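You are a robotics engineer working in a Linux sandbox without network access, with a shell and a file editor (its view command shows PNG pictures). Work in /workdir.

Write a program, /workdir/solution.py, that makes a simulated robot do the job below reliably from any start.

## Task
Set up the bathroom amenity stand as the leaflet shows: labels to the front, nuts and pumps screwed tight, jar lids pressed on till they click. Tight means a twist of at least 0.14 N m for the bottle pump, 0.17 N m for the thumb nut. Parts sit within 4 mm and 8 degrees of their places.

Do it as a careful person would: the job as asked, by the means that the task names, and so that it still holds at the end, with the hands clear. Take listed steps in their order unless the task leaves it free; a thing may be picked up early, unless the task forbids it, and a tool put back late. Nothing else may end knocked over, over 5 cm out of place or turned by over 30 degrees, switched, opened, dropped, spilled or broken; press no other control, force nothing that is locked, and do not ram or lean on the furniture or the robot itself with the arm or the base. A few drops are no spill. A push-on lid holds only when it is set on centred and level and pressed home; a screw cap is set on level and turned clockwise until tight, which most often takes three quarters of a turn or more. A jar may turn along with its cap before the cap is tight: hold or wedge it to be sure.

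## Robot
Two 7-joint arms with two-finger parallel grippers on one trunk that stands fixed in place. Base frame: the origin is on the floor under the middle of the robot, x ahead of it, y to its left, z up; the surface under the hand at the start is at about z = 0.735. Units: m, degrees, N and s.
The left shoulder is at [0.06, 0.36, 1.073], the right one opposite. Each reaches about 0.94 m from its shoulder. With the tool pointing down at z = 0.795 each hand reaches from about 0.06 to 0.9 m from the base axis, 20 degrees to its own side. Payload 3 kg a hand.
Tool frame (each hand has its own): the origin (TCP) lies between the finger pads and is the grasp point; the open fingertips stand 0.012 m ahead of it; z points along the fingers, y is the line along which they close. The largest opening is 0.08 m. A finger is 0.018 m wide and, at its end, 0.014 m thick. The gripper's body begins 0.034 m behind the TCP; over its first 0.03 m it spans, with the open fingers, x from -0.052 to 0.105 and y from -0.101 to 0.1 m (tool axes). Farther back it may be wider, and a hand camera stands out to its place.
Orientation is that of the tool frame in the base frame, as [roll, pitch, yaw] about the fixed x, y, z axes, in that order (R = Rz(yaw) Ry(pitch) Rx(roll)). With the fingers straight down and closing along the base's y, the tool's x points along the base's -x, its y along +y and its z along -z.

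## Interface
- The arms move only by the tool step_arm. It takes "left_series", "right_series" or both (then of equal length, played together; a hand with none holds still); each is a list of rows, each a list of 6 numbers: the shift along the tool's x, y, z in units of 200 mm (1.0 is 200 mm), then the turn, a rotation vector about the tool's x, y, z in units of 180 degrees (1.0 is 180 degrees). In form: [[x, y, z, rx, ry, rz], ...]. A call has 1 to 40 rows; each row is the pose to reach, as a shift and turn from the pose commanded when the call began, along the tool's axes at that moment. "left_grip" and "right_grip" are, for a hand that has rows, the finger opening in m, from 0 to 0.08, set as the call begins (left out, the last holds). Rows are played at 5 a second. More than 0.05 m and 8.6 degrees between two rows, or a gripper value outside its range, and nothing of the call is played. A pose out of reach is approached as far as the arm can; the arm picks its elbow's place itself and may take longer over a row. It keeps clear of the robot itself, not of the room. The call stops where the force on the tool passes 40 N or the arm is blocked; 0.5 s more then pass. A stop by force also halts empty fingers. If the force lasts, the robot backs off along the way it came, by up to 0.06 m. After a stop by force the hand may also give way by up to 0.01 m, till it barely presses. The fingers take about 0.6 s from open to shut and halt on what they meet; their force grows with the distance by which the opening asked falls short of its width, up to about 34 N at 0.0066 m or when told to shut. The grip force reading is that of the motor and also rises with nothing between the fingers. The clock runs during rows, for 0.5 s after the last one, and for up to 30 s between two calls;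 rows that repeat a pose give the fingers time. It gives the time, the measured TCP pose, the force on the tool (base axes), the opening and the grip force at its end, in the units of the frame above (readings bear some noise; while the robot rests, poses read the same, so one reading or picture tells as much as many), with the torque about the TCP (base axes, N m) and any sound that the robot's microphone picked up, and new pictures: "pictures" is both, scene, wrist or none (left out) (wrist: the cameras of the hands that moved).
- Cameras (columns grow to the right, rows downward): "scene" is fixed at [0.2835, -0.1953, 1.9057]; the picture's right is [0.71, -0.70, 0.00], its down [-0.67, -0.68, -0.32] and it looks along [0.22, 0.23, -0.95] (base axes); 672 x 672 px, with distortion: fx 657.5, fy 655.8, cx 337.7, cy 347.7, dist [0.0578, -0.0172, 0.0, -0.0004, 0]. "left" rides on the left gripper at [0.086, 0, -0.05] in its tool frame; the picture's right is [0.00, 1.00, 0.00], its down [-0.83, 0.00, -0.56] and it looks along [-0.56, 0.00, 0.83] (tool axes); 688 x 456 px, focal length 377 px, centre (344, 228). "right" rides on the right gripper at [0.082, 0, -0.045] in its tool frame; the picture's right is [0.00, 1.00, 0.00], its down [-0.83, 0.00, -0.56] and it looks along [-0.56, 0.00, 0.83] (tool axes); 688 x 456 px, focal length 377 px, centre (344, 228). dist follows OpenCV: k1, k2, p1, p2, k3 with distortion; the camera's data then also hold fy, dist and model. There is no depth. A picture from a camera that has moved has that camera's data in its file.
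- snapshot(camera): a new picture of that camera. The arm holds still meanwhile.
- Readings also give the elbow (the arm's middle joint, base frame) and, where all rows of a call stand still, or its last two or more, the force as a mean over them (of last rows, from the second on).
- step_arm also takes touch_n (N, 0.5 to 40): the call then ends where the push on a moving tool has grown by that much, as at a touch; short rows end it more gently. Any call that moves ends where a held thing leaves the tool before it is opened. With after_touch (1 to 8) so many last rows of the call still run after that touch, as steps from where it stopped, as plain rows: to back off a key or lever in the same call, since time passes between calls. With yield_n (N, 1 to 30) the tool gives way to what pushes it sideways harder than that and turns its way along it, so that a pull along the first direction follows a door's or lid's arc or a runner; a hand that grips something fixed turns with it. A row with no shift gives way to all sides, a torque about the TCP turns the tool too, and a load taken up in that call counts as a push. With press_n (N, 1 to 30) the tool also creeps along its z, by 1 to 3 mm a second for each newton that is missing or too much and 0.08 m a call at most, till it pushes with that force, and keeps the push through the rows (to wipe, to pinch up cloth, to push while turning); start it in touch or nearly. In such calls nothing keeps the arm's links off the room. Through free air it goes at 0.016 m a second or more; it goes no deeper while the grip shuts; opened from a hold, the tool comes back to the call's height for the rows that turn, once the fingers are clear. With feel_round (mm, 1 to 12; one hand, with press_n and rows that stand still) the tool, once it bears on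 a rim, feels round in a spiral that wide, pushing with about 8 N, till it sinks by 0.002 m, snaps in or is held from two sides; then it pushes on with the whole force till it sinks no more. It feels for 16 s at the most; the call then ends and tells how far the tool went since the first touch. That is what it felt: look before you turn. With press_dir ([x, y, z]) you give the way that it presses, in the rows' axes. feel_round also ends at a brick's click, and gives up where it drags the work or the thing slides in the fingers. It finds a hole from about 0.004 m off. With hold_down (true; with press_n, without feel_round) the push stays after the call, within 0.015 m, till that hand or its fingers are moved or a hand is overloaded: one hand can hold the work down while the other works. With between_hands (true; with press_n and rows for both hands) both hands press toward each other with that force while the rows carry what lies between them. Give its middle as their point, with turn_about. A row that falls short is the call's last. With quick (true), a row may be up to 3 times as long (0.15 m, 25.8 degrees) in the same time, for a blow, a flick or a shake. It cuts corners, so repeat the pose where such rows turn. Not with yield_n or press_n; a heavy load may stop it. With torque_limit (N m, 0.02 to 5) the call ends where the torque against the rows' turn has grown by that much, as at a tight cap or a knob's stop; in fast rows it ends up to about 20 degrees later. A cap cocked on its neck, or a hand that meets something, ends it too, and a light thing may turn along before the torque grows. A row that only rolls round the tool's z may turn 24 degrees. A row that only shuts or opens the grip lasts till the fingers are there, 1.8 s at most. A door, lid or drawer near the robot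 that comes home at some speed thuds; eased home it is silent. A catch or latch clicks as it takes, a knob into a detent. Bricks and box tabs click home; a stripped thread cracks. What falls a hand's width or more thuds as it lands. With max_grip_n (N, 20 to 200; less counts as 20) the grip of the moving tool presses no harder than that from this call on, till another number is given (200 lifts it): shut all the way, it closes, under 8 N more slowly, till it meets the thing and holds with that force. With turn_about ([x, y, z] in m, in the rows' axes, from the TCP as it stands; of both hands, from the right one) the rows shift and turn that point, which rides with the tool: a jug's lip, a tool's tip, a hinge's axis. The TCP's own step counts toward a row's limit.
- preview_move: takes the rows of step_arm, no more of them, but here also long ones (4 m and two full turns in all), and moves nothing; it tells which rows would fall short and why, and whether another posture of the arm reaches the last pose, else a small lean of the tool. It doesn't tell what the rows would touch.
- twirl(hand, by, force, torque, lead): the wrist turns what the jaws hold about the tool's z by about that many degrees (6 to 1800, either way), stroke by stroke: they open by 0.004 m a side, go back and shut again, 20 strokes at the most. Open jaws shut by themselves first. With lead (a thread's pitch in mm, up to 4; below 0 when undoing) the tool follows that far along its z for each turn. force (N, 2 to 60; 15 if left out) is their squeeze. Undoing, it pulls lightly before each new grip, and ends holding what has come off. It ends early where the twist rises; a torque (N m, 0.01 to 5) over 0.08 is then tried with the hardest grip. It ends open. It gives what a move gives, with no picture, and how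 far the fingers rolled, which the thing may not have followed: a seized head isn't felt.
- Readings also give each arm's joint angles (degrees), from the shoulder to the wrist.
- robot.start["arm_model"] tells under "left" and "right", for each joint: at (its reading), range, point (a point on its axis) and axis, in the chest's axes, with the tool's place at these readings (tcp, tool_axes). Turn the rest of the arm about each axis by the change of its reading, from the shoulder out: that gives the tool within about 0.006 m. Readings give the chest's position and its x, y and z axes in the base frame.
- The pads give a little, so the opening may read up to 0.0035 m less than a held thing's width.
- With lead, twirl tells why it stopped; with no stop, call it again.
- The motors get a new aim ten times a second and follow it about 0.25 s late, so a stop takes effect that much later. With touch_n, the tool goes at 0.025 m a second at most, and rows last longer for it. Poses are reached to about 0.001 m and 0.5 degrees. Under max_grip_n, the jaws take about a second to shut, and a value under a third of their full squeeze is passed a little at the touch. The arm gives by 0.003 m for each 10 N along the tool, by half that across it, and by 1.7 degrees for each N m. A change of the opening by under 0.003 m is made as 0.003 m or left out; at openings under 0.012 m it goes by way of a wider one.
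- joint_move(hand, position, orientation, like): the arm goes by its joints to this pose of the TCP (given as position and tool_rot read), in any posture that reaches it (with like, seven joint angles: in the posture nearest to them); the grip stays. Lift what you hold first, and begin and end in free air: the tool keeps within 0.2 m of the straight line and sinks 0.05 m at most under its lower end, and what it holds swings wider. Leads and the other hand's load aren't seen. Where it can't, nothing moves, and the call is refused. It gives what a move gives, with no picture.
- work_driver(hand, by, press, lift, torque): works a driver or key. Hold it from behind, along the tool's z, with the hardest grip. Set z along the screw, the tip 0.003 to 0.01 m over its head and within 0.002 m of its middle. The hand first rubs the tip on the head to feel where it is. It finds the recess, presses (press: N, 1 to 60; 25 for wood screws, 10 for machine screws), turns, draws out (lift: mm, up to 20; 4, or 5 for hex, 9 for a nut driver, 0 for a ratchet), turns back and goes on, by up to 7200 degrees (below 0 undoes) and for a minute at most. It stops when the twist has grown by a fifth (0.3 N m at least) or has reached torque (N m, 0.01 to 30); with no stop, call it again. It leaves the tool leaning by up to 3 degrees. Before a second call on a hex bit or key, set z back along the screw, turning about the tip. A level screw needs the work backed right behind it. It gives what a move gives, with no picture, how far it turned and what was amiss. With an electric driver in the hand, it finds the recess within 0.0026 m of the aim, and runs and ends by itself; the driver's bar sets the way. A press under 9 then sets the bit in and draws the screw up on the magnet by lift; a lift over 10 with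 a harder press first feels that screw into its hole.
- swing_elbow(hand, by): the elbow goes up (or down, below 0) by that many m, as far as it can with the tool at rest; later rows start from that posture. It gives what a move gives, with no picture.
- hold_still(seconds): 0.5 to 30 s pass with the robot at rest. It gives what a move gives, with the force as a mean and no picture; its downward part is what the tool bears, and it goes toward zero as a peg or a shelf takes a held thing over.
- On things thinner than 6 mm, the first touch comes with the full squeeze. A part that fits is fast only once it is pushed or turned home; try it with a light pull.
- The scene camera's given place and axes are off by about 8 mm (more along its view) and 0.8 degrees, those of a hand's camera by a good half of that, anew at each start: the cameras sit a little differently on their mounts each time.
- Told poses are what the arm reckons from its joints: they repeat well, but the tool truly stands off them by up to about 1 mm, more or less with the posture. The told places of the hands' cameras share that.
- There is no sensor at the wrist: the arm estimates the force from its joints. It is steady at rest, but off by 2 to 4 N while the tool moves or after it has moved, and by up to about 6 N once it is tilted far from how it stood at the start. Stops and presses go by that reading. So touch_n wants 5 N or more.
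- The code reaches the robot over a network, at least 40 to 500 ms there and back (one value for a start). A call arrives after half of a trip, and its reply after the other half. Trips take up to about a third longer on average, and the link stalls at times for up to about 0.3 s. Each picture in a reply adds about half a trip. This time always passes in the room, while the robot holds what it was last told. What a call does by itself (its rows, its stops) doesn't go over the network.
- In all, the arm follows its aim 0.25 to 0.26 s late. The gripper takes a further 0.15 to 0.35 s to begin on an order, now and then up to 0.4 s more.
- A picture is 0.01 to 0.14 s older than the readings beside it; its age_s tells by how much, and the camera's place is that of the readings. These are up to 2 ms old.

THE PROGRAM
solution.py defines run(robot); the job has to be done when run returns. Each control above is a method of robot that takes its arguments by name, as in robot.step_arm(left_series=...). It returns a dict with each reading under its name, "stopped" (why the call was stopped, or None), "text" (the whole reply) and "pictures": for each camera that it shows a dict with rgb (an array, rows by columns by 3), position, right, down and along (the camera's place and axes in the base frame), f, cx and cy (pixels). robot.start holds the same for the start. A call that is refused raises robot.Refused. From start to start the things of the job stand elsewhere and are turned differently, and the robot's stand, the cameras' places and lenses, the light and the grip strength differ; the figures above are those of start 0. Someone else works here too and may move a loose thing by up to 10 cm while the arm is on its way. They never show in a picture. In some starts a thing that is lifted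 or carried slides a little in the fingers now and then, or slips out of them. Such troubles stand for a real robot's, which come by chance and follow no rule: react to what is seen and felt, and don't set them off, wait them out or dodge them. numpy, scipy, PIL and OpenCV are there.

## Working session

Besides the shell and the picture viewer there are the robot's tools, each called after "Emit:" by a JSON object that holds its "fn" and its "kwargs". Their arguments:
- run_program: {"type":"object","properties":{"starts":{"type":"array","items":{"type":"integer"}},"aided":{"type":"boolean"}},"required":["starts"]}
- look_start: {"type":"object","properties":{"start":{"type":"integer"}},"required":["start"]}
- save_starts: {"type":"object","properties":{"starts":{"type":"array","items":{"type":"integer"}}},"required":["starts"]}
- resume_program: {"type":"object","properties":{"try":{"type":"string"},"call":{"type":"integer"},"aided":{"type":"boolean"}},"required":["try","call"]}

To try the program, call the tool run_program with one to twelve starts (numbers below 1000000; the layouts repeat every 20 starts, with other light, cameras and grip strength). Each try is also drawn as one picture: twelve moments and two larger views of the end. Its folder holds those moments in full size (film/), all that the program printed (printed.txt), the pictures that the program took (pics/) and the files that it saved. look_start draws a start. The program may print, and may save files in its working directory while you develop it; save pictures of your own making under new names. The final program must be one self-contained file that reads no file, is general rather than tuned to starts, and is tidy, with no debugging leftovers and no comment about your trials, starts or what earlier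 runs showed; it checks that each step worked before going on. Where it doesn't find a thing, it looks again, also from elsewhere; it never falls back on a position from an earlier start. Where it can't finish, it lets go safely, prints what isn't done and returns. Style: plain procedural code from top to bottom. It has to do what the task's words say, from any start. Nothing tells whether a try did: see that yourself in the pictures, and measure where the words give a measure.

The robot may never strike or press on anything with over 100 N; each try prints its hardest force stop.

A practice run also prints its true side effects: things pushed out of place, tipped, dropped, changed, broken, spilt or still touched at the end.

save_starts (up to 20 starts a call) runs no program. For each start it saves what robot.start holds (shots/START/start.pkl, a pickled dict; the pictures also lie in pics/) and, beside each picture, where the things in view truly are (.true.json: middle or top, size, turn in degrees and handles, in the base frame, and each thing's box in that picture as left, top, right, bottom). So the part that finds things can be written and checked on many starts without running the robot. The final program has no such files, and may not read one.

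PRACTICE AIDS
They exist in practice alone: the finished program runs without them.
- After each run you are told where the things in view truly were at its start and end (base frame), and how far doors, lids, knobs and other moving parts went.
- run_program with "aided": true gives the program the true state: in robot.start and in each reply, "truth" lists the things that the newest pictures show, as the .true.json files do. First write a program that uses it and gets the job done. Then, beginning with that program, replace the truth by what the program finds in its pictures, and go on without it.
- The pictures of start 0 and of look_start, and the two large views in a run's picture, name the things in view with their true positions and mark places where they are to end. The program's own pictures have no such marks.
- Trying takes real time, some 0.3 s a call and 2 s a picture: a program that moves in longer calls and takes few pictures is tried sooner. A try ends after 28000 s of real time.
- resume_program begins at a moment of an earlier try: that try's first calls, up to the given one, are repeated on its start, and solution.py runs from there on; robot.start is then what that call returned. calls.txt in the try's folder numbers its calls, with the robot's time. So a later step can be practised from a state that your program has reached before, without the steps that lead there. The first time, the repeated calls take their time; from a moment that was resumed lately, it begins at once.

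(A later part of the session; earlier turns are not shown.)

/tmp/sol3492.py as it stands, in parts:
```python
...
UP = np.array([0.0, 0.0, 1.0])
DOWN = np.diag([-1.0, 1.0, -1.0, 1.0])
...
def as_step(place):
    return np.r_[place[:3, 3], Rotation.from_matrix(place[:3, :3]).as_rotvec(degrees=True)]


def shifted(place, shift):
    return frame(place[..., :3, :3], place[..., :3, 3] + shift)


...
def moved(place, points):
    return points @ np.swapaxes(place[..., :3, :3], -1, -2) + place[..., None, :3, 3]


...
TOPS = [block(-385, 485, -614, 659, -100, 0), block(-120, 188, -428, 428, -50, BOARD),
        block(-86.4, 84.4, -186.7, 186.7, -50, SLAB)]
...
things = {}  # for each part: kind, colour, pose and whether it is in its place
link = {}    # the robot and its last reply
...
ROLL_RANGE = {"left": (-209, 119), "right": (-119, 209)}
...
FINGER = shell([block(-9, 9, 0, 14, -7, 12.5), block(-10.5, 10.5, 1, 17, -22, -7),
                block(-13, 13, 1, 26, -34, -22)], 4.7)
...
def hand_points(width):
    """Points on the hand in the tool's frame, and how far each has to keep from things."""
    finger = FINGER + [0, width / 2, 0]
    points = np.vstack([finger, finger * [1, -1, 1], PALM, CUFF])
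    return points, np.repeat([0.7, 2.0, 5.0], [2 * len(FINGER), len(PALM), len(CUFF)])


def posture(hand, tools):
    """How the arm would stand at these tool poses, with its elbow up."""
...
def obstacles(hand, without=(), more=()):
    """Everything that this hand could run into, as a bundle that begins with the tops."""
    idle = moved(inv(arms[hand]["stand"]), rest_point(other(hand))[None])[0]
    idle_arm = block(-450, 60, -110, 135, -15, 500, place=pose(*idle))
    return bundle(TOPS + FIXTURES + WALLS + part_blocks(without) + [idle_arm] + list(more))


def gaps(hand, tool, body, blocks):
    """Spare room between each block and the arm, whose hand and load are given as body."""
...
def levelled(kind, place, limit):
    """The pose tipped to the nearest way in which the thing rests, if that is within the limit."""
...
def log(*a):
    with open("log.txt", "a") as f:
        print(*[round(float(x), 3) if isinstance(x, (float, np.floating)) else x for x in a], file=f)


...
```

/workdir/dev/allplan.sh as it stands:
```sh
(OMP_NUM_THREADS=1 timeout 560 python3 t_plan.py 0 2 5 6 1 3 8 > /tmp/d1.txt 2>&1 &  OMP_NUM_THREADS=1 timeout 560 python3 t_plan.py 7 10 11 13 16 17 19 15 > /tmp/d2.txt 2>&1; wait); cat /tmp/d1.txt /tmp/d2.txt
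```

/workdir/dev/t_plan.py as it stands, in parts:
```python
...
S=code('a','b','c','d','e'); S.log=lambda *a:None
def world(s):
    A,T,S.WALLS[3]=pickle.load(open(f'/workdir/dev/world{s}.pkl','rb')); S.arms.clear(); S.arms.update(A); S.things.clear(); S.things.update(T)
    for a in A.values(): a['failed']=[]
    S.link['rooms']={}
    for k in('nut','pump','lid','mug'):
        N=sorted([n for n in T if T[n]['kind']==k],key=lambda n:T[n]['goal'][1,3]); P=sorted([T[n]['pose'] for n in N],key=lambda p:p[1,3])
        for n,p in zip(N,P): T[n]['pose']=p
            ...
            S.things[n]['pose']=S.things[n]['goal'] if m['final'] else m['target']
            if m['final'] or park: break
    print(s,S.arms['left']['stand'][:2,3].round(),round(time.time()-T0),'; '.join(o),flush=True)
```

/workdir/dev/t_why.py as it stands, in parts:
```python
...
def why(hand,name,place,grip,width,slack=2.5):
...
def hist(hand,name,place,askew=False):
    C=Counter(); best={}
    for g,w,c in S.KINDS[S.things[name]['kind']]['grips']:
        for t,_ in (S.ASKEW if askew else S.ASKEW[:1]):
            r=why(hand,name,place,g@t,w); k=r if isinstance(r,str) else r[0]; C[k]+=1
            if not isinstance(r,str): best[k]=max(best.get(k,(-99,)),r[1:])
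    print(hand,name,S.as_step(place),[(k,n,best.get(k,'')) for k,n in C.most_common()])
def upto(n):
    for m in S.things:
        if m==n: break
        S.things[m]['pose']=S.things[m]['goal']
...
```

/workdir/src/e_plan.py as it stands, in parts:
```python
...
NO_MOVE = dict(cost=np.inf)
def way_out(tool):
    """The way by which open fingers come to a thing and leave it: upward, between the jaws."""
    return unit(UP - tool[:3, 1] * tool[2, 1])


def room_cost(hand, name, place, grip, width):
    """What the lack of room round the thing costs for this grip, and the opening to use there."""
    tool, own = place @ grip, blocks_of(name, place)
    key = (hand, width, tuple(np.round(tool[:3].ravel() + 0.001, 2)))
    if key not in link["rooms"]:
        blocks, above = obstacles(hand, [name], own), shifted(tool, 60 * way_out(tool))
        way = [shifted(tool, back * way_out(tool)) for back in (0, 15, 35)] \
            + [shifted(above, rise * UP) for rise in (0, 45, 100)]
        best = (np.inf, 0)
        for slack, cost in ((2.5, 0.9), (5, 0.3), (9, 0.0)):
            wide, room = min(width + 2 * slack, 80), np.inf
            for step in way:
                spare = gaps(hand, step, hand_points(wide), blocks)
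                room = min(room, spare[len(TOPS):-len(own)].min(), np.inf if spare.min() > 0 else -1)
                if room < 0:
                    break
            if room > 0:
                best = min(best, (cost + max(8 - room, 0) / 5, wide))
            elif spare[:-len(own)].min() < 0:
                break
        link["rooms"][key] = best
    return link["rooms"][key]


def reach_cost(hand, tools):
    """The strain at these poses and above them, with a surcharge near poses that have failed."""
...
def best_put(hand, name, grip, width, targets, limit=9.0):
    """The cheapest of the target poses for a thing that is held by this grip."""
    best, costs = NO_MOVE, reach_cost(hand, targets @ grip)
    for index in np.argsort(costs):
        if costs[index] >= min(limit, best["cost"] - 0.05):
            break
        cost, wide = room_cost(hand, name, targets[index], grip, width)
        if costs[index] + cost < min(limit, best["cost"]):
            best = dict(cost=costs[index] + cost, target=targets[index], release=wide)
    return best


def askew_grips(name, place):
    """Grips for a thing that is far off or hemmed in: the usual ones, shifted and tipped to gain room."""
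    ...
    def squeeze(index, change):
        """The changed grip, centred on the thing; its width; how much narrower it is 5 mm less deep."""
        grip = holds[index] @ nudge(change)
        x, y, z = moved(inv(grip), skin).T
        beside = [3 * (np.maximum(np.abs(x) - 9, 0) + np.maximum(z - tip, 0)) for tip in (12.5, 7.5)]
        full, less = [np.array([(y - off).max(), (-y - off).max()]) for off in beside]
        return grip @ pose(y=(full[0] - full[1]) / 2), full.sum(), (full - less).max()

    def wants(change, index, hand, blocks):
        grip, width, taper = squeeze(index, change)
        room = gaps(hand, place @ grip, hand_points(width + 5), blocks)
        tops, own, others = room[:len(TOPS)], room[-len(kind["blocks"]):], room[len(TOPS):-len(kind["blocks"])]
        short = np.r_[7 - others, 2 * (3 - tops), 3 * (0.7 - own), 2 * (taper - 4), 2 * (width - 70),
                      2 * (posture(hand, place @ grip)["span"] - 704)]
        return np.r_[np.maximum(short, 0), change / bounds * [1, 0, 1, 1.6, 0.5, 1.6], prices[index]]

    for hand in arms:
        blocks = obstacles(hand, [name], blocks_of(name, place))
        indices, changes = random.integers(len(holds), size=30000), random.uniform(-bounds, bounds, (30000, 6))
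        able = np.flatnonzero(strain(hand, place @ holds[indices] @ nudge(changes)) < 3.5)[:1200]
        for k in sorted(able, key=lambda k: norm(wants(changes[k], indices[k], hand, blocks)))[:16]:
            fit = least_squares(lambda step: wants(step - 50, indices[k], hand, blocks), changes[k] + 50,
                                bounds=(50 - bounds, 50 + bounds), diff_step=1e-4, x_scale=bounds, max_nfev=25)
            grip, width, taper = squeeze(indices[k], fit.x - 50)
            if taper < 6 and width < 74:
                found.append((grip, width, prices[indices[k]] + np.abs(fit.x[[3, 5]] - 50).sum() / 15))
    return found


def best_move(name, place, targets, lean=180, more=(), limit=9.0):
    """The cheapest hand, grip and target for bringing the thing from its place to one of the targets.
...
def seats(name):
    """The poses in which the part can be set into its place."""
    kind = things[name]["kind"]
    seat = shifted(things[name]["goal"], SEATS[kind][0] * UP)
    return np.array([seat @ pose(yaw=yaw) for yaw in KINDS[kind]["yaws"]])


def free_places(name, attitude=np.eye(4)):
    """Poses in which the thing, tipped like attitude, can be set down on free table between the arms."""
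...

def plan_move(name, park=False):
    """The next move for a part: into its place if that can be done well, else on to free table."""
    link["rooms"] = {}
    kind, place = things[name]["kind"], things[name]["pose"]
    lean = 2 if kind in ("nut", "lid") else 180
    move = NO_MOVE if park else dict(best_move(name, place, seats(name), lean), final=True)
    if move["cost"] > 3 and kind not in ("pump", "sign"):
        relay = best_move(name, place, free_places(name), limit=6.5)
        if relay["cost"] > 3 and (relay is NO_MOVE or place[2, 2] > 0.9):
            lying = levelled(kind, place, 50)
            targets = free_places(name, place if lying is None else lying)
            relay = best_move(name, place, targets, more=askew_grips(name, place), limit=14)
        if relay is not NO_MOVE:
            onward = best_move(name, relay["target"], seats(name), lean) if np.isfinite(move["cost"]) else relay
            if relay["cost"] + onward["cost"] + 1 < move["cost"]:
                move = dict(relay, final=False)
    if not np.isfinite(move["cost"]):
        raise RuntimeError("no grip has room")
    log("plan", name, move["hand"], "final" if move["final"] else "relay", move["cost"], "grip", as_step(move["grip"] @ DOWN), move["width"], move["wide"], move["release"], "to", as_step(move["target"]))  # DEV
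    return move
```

```bash
cd /workdir; python3 - <<'E'
p='src/e_plan.py'; s=open(p).read()
a=s.index('        best = (np.inf, 0)'); b=s.index('        link["rooms"][key] = best')
s=s[:a]+'''        best = (np.inf, 0)
        for slack, cost in ((2.5, 0.9), (5, 0.3), (9, 0.0)):
            wide, room = min(width + 2 * slack, 80), np.inf
            for step in way:
                room = np.minimum(room, gaps(hand, step, hand_points(wide), blocks))
                if room.min() < -1:
                    break
            if room.min() > -1:
                tight = max(8 - room[len(TOPS):-len(own)].min(), 0) / 5 + 2 * max(-room.min(), 0)
                best = min(best, (cost + tight, wide))
            elif room[:-len(own)].min() < -1:
                break
'''+s[b:]
s=s.replace('''        short = np.r_[7 - others, 2 * (3 - tops), 3 * (0.7 - own), 2 * (taper - 4), 2 * (width - 70),
                      2 * (posture(hand, place @ grip)["span"] - 704)]
        return np.r_[np.maximum(short, 0), change''','''        short = np.r_[7 - others, 3 * (2.5 - tops), 6 * (0.7 - own), 3 * (taper - 3.5), 2 * (width - 70),
                      posture(hand, place @ grip)["span"] - 704]
        return np.r_[np.maximum(short, 0) ** 2 / 4, change''')
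s=s.replace("max_nfev=25","max_nfev=35").replace("more=askew_grips(name, place), limit=14","more=askew_grips(name, place), limit=18")
open(p,'w').write(s)
E
cd dev; cat > /tmp/w.py <<'E'
import sys; sys.path.insert(0,'/workdir/dev')
from t_why import *
for s,n in ((2,'body lotion bottle'),):
    world(s)
    if 'bottle' in n: upto(n)
    t0=time.time(); P=S.things[n]['pose']; G=S.askew_grips(n,P); print(s,n,round(time.time()-t0),len(G)); o=[]
    for g,w,c in G:
        T=P@g; h='left'
        B=S.obstacles(h,[n]); o.append((-S.gaps(h,T,S.hand_points(w+5),B)[3:].min().round(1),h,str(T[:3,3]),'z',str((T[:3,2]*100).round()),'x',str((T[:3,0]*100).round()),round(w),round(c,1),str(why(h,n,P,g,w)),str({k:round(float(v)) for k,v in S.posture(h,T).items() if k in('span','roll','fold','twist')})))
    for x in sorted(o)[:7]: print('  ',*x)
E
OMP_NUM_THREADS=1 python3 /tmp/w.py | sed 's/np.float64//g'; bash allplan.sh
```

```text
2 body lotion bottle 5 16
   -2.5 left [164.4 459.1  39.5] z [ 37.  -8. -92.] x [ 42. -87.  25.] 64 5.0 strain {'span': 652, 'roll': 102, 'fold': 23, 'twist': 9}
   -0.9 left [162.9 459.6  42.5] z [ 40.   4. -92.] x [-45. -86. -23.] 64 5.0 ('partition:cuff', (-1.8), 15) {'span': 644, 'roll': 54, 'fold': 17, 'twist': 0}
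   0.8 left [162.9 447.9  43.5] z [ 35. -14. -93.] x [-29. -96.   3.] 53 4.3 ('shampoo pump:palm', (-0.8), 0) {'span': 653, 'roll': 55, 'fold': 26, 'twist': 12}
   2.4 left [165.5 469.3  31.5] z [ 36.  -6. -93.] x [ 38. -90.  21.] 64 4.1 strain {'span': 657, 'roll': 100, 'fold': 24, 'twist': 8}
   3.5 left [163.6 474.9  39.9] z [ 43.  11. -90.] x [-38. -88. -29.] 62 4.5 ('partition:arm', (-3.5), 0) {'span': 642, 'roll': 64, 'fold': 14, 'twist': 7}
   4.1 left [163.2 454.4  41.3] z [ 36. -11. -93.] x [-31. -95.  -1.] 56 4.5 ('rack:palm', (-4.1), 0) {'span': 652, 'roll': 54, 'fold': 24, 'twist': 11}
   4.5 left [163.9 446.9  41.6] z [ 35. -10. -93.] x [-13. -99.   6.] 49 3.6 ('rack:palm', (-4.5), 0) {'span': 654, 'roll': 67, 'fold': 25, 'twist': 10}
0 [588. -20.] 29 locking b/bar rR 0.3 0>0; shampoo b/tle lR 4.1 24>38 (11s); soap dish/ish lR 1.0 7>12
2 [685. -20.] 34 locking bar FAIL no grip has room (11s); body lotion bottle FAIL no grip has room (6s); right thu/nut lR 0.0 0>0; soap dish/ish r 3.1 14>0
5 [587. -70.] 38 locking b/bar rR 0.2 0>0; shampoo b/tle lR 1.4 0>0 (9s); shampoo b/tle r 5.6 56>34; right mug/mug rR 1.3 4>4 (5s); right mug/mug r 6.0 4>90 (12s); soap dish/ish lR 0.2 0>0
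6 [ 635. -120.] 26 locking b/bar rR 0.0 0>0; shower gel bottle FAIL no grip has room (10s); right thu/nut lR 0.0 0>0; soap dish/ish lR 0.0 0>0
1 [ 686. -171.] 17 locking b/bar rR 3.6 6>6; body loti/ump l 4.4 26>26
3 [685. -70.] 30 locking bar FAIL no grip has room (8s); body loti/tle lR 0.0 0>0; right thu/nut lR 0.0 0>0
8 [ 637. -120.] 22 locking b/bar rR 0.6 0>0; body loti/tle lR 5.3 16>16 (7s); body loti/tle rR 5.3 22>68; right thu/nut lR 0.0 0>0; soap/oap r 3.3 11>6
7 [635.  81.] 47 locking b/bar lR 0.4 0>0; shampoo b/tle lR 1.3 0>0 (9s); shampoo b/tle r 4.8 34>56; left mug/mug rR 0.0 0>0 (7s); soap dish/ish rR 2.9 16>4 (16s)
10 [586. -19.] 35 locking b/bar rR 0.0 0>0; shampoo b/tle lR 1.5 1>1 (8s); shampoo b/tle rR 4.7 45>45; right mug/mug rR 1.4 6>6 (5s); right mug/mug r 6.5 10>90 (11s)
11 [ 588. -170.] 32 locking b/bar rR 1.7 0>0; right mug/mug rR 0.9 10>10 (7s); right mug/mug l 6.8 13>79 (13s)
13 [686.  29.] 41 locking bar FAIL no grip has room (10s); shampoo b/tle lR 1.0 0>0 (9s); shampoo b/tle rR 4.8 34>56
16 [687. -20.] 38 locking bar FAIL no grip has room (11s); shampoo b/tle lR 1.8 1>1 (7s); shampoo b/tle lR 5.5 22>68; right thu/nut lR 0.0 0>0
17 [ 585. -171.] 70 locking b/bar rR 0.4 0>0; shampoo b/tle lR 3.8 11>11 (12s); shampoo b/tle rR 1.2 11>11 (13s); shampoo b/tle rR 1.2 11>11 (14s); shampoo b/tle rR 1.2 11>11 (14s)
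19 [635. -20.] 17 locking b/bar rR 2.5 6>6
15 [ 686. -120.] 46 locking bar FAIL no grip has room (5s); shower ge/tle lR 0.0 0>0; body loti/tle lR 0.0 0>0 (5s); right thu/nut lR 0.0 0>0; body loti/ump l 3.1 19>19; soap dish/ish lR 3.1 12>3 (14s)
```

```bash
cd /workdir; python3 - <<'E'
p='src/e_plan.py'; s=open(p).read()
a=s.index('    def wants('); b=s.index('    for hand in arms:\n        blocks = obstacles(hand, [name], blocks_of')
s=s[:a]+'''    def wants(change, index, hand, blocks):
        grip, width, taper = squeeze(index, change)
        tool, body, count = place @ grip, hand_points(width + 5), len(kind["blocks"])
        room = np.min([gaps(hand, shifted(tool, back * way_out(tool)), body, blocks) for back in (0, 25)], 0)
        arm = posture(hand, tool)
        short = np.r_[3 * (2.5 - room[:len(TOPS)]), 7 - room[len(TOPS):-count], 6 * (0.7 - room[-count:]),
                      3 * (taper - 3.5), 2 * (width - 70), arm["span"] - 704,
                      abs(arm["roll"] - np.mean(ROLL_RANGE[hand])) - 137]
        return np.r_[np.maximum(short, 0) ** 2 / 4, change / bounds * [1, 0, 1, 1.6, 0.5, 1.6], prices[index]]

'''+s[b:]
s=s.replace('''    best, costs = NO_MOVE, reach_cost(hand, targets @ grip)
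''','''    overhang = max(1 - moved(targets[0] @ grip, hand_points(width + 10)[0][:2 * len(FINGER)])[:, 2].min(), 0)
    targets = shifted(targets, overhang * UP)
    best, costs = NO_MOVE, reach_cost(hand, targets @ grip) + (overhang / 4) ** 2
''')
a=s.index('def plan_move'); 
s=s[:a]+'''def plan_move(name, park=False):
    """The next move for a part: into its place if that can be done well, else on to free table."""
    link["rooms"], thing = {}, things[name]
    kind, place, detour = thing["kind"], thing["pose"], 1 + 1.5 * thing["moves"]
    lean = dict(nut=2, lid=2, pump=70, sign=70).get(kind, 36)
    move = NO_MOVE if park else dict(best_move(name, place, seats(name), lean, limit=12), final=True)
    if move["cost"] > 3 and kind not in ("pump", "sign"):
        upright = free_places(name)
        relay = best_move(name, place, upright, limit=11)
        if relay["cost"] > 3:
            attitude = place if levelled(kind, place, 50) is None else levelled(kind, place, 50)
            aside = best_move(name, place, free_places(name, attitude), more=askew_grips(name, place), limit=20)
            if aside["cost"] + (0 if attitude[2, 2] > 0.9 else 4 + detour) < relay["cost"]:
                relay = aside
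        onward = best_move(name, upright[0], seats(name), lean)["cost"] if np.isfinite(move["cost"]) else 0
        if relay["cost"] + detour + onward < move["cost"]:
            move = dict(relay, final=False)
    if not np.isfinite(move["cost"]):
        raise RuntimeError("no grip has room")
    log("plan", name, move["hand"], "final" if move["final"] else "relay", move["cost"], "grip", as_step(move["grip"] @ DOWN), move["width"], move["wide"], move["release"], "to", as_step(move["target"]))  # DEV
    return move

'''
open(p,'w').write(s)
p='dev/t_plan.py'; s=open(p).read()
s=s.replace("    S.link['rooms']={}","    S.link['rooms']={}\n    for t in T.values(): t['moves']=0").replace("            if m['final'] or park: break","            S.things[n]['moves']+=1\n            if m['final'] or park: break")
open(p,'w').write(s)
E
cd dev; OMP_NUM_THREADS=1 python3 /tmp/w.py | sed 's/np.float64//g' | head -5; bash allplan.sh
```

```text
2 body lotion bottle 10 16
   -0.9 left [164.5 457.7  39.2] z [ 36. -10. -93.] x [ 39. -89.  24.] 62 4.8 strain {'span': 654, 'roll': 99, 'fold': 24, 'twist': 10}
   1.2 left [163.  447.9  43.8] z [ 34. -13. -93.] x [-30. -95.   3.] 52 4.3 ('shampoo pump:palm', (-1.2), 0) {'span': 654, 'roll': 55, 'fold': 27, 'twist': 11}
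   2.2 left [166.4 459.1  30. ] z [ 35. -10. -93.] x [ 37. -90.  24.] 64 4.3 strain {'span': 659, 'roll': 98, 'fold': 25, 'twist': 10}
   2.7 left [163.4 458.3  42.6] z [ 39.   5. -92.] x [-48. -84. -25.] 65 5.1 ('partition:arm', (-2.7), 0) {'span': 646, 'roll': 54, 'fold': 19, 'twist': 1}
0 [588. -20.] 37 locking b/bar rR 0.3 0>0; shampoo b/tle lR 4.1 24>38 (17s); soap dish/ish lR 1.0 7>12
2 [685. -20.] 50 locking bar FAIL no grip has room (20s); body lotion bottle FAIL no grip has room (10s); right thu/nut lR 0.0 0>0; soap dish/ish r 3.1 14>0
5 [587. -70.] 98 locking b/bar rR 0.2 0>0; shampoo b/tle lR 1.4 0>0 (17s); shampoo b/tle r 5.6 56>34 (19s); right mug/mug rR 1.3 4>4 (9s); right mug/mug rR 4.6 43>45 (30s); soap dish/ish lR 0.2 0>0
6 [ 635. -120.] 37 locking b/bar rR 0.0 0>0; shower gel bottle FAIL no grip has room (18s); right thu/nut lR 0.0 0>0; soap dish/ish lR 0.0 0>0
1 [ 686. -171.] 23 locking b/bar rR 2.1 5>5 (9s); body loti/ump l 4.4 26>26
3 [685. -70.] 30 locking b/bar rR 5.8 27>27 (14s); right thu/nut lR 0.0 0>0
8 [ 637. -120.] 53 locking b/bar rR 0.6 0>0; body loti/tle lR 5.4 17>17 (12s); body loti/tle rR 5.3 22>68 (25s); right thu/nut lR 0.0 0>0; soap/oap r 3.3 11>6
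7 [635.  81.] 94 locking b/bar lR 0.4 0>0; shampoo b/tle lR 1.3 0>0 (16s); shampoo b/tle rR 4.8 34>56 (23s); left mug/mug rR 0.0 0>0 (8s); soap dish/ish rR 2.9 16>4 (31s)
10 [586. -19.] 85 locking b/bar rR 0.0 0>0; shampoo b/tle lR 1.5 1>1 (14s); shampoo b/tle rR 4.7 45>45 (19s); right mug/mug rR 1.4 6>6 (10s); right mug/mug lR 4.6 43>45 (20s)
11 [ 588. -170.] 66 locking b/bar rR 1.7 0>0; right mug/mug rR 0.9 10>10 (12s); right mug/mug rR 4.6 43>45 (29s)
13 [686.  29.] 70 locking b/bar lR 8.8 24>24 (18s); shampoo b/tle lR 1.0 0>0 (16s); shampoo b/tle r 5.3 56>34 (20s)
16 [687. -20.] 73 locking bar FAIL no grip has room (19s); shampoo b/tle lR 1.8 1>1 (13s); shampoo b/tle lR 5.5 22>68 (19s); right thu/nut lR 0.0 0>0
17 [ 585. -171.] 128 locking b/bar rR 0.4 0>0; shampoo b/tle lR 3.8 11>11 (22s); shampoo b/tle rR 1.2 11>11 (28s); shampoo b/tle rR 1.2 11>11 (30s); shampoo b/tle rR 1.2 11>11 (29s)
19 [635. -20.] 18 locking b/bar rR 2.5 6>6
```

```bash
cd /workdir/dev; cat > /tmp/w.py <<'E'
import sys; sys.path.insert(0,'/workdir/dev')
from t_why import *
for s,n in ((2,'locking bar'),(6,'shower gel bottle')):
    world(s)
    if 'bottle' in n: upto(n)
    P=S.things[n]['pose']; G=S.askew_grips(n,P); tg=S.free_places(n,S.levelled(S.things[n]['kind'],P,50)); print(s,n,len(tg),len(G))
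    for g,w,c in G[:3]+G[-3:]:
        for h in('left','right'):
            T=P@g
            if np.isfinite(S.reach_cost(h,T[None])[0]):
                print(h,T[:3,3],(T[:3,2]*100).round(),round(w),S.room_cost(h,n,P,g,w),why(h,n,P,g,w),S.best_put(h,n,g,w,tg,20)['cost'],Counter(str(why(h,n,t,g,w))[:30] for t in tg).most_common(3))
world(17); n='shampoo bottle'; S.things['locking bar']['pose']=S.plan_move('locking bar',True)['target']; print(S.as_step(S.things['locking bar']['pose']))
m=S.plan_move(n); S.things[n]['pose']=P=m['target']; print(P[:3]); hist('left',n,P); hist('right',n,P); print(S.free_places(n)[::12,:3,3])
E
OMP_NUM_THREADS=1 python3 /tmp/w.py | sed 's/np.float64//g' | cut -c1-420
```

```text
2 locking bar 8 32
left [150.4  20.1  33.9] [ 35. -24. -91.] 57 ((0.4846952674055743), (74.99422204705591)) ok inf [('strain', 8)]
left [150.6  14.4  36. ] [ 29. -32. -90.] 46 ((1.38333627037714), (63.814739141785)) ok inf [('strain', 8)]
left [150.5  22.8  34.6] [ 33. -26. -91.] 50 ((0.46227050349737625), (67.86249071220463)) ok inf [('strain', 8)]
right [152.  -16.7  32.2] [ 24.  29. -93.] 50 ((0.3598262947844358), (68.42026854883377)) ok inf [('strain', 8)]
right [151.8   1.2  35. ] [ 24.  41. -88.] 48 ((0.352262232511719), (66.29496908699404)) ok inf [('strain', 8)]
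right [151.3   1.1  34.9] [ 26.  34. -90.] 45 ((0.30512345885105463), (63.369473930087494)) ok inf [('strain', 8)]
6 shower gel bottle 28 16
left [ 70.2 452.7  21.7] [   1.   -1. -100.] 44 ((0.23468770450596993), (62.314590495629545)) ok 0.02682965539520678 [('ok', 22), ('strain', 6)]
left [ 70.2 452.7  31.7] [   1.   -1. -100.] 44 ((0.234233314071858), (62.218221075600184)) ok 0.026435990534889504 [('ok', 22), ('strain', 6)]
left [ 66.9 458.1  38.4] [ 27.  43. -86.] 49 ((0.3170065230568575), (67.38280115633961)) ok 1.4782819695272122 [('ok', 17), ('strain', 4), ("('slab:palm', (-0.2)", 3)]
left [ 70.3 468.   40.9] [  -2.   -4. -100.] 48 ((1.027185056682478), (65.81721696306509)) ok 0.10462255284712359 [('ok', 20), ('strain', 8)]
left [ 70.1 476.8  31.5] [  5.   9. -99.] 46 ((0.2625255832467019), (64.48487873147474)) ok 0.2509045304514142 [('ok', 20), ('strain', 8)]
left [ 70.1 463.8  31.5] [   5.    8. -100.] 47 ((0.2645527351913586), (64.72367423919424)) ok 0.23438373322379127 [('ok', 20), ('strain', 8)]
[-280.   211.9    0.     0.     0.     0. ]
[[   0.    -0.7   -0.7 -173.2]
 [   0.     0.7   -0.7   43.9]
 [   1.    -0.     0.    22. ]]Traceback (most recent call last):
  File "/tmp/w.py", line 13, in <module>
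    m=S.plan_move(n); S.things[n]['pose']=P=m['target']; print(P[:3]); hist('left',n,P); hist('right',n,P); print(S.free_places(n)[::12,:3,3])
                                                                       ~~~~^^^^^^^^^^^^
  File "/workdir/dev/t_why.py", line 19, in hist
    for t,_ in (S.ASKEW if askew else S.ASKEW[:1]):
                                      ^^^^^^^
AttributeError: module 'sol' has no attribute 'ASKEW'
```

```bash
cd /workdir; ls; ls src dev; wc -l src/*.py
```

```text
__pycache__
dev
pics
runs
shots
solution.py
src
start0
dev:
allplan.sh
base0.py
base1.py
cal0.py
cal14.pkl
fake.py
mont.py
off.py
ortho.py
shape0.py
side.py
t_cal.py
t_cal2.py
t_det.py
t_plan.py
t_post.py
t_shape.py
t_why.py
t_world.py
world0.pkl
world1.pkl
world10.pkl
world11.pkl
world13.pkl
world15.pkl
world16.pkl
world17.pkl
world19.pkl
world2.pkl
world3.pkl
world5.pkl
world6.pkl
world7.pkl
world8.pkl

src:
a_shapes.py
b_arm.py
build.sh
c_camera.py
d_vision.py
e_plan.py
y_survey_test.py
z_dev.py
  268 src/a_shapes.py
  259 src/b_arm.py
  270 src/c_camera.py
  355 src/d_vision.py
  169 src/e_plan.py
   26 src/y_survey_test.py
   32 src/z_dev.py
 1379 total
```

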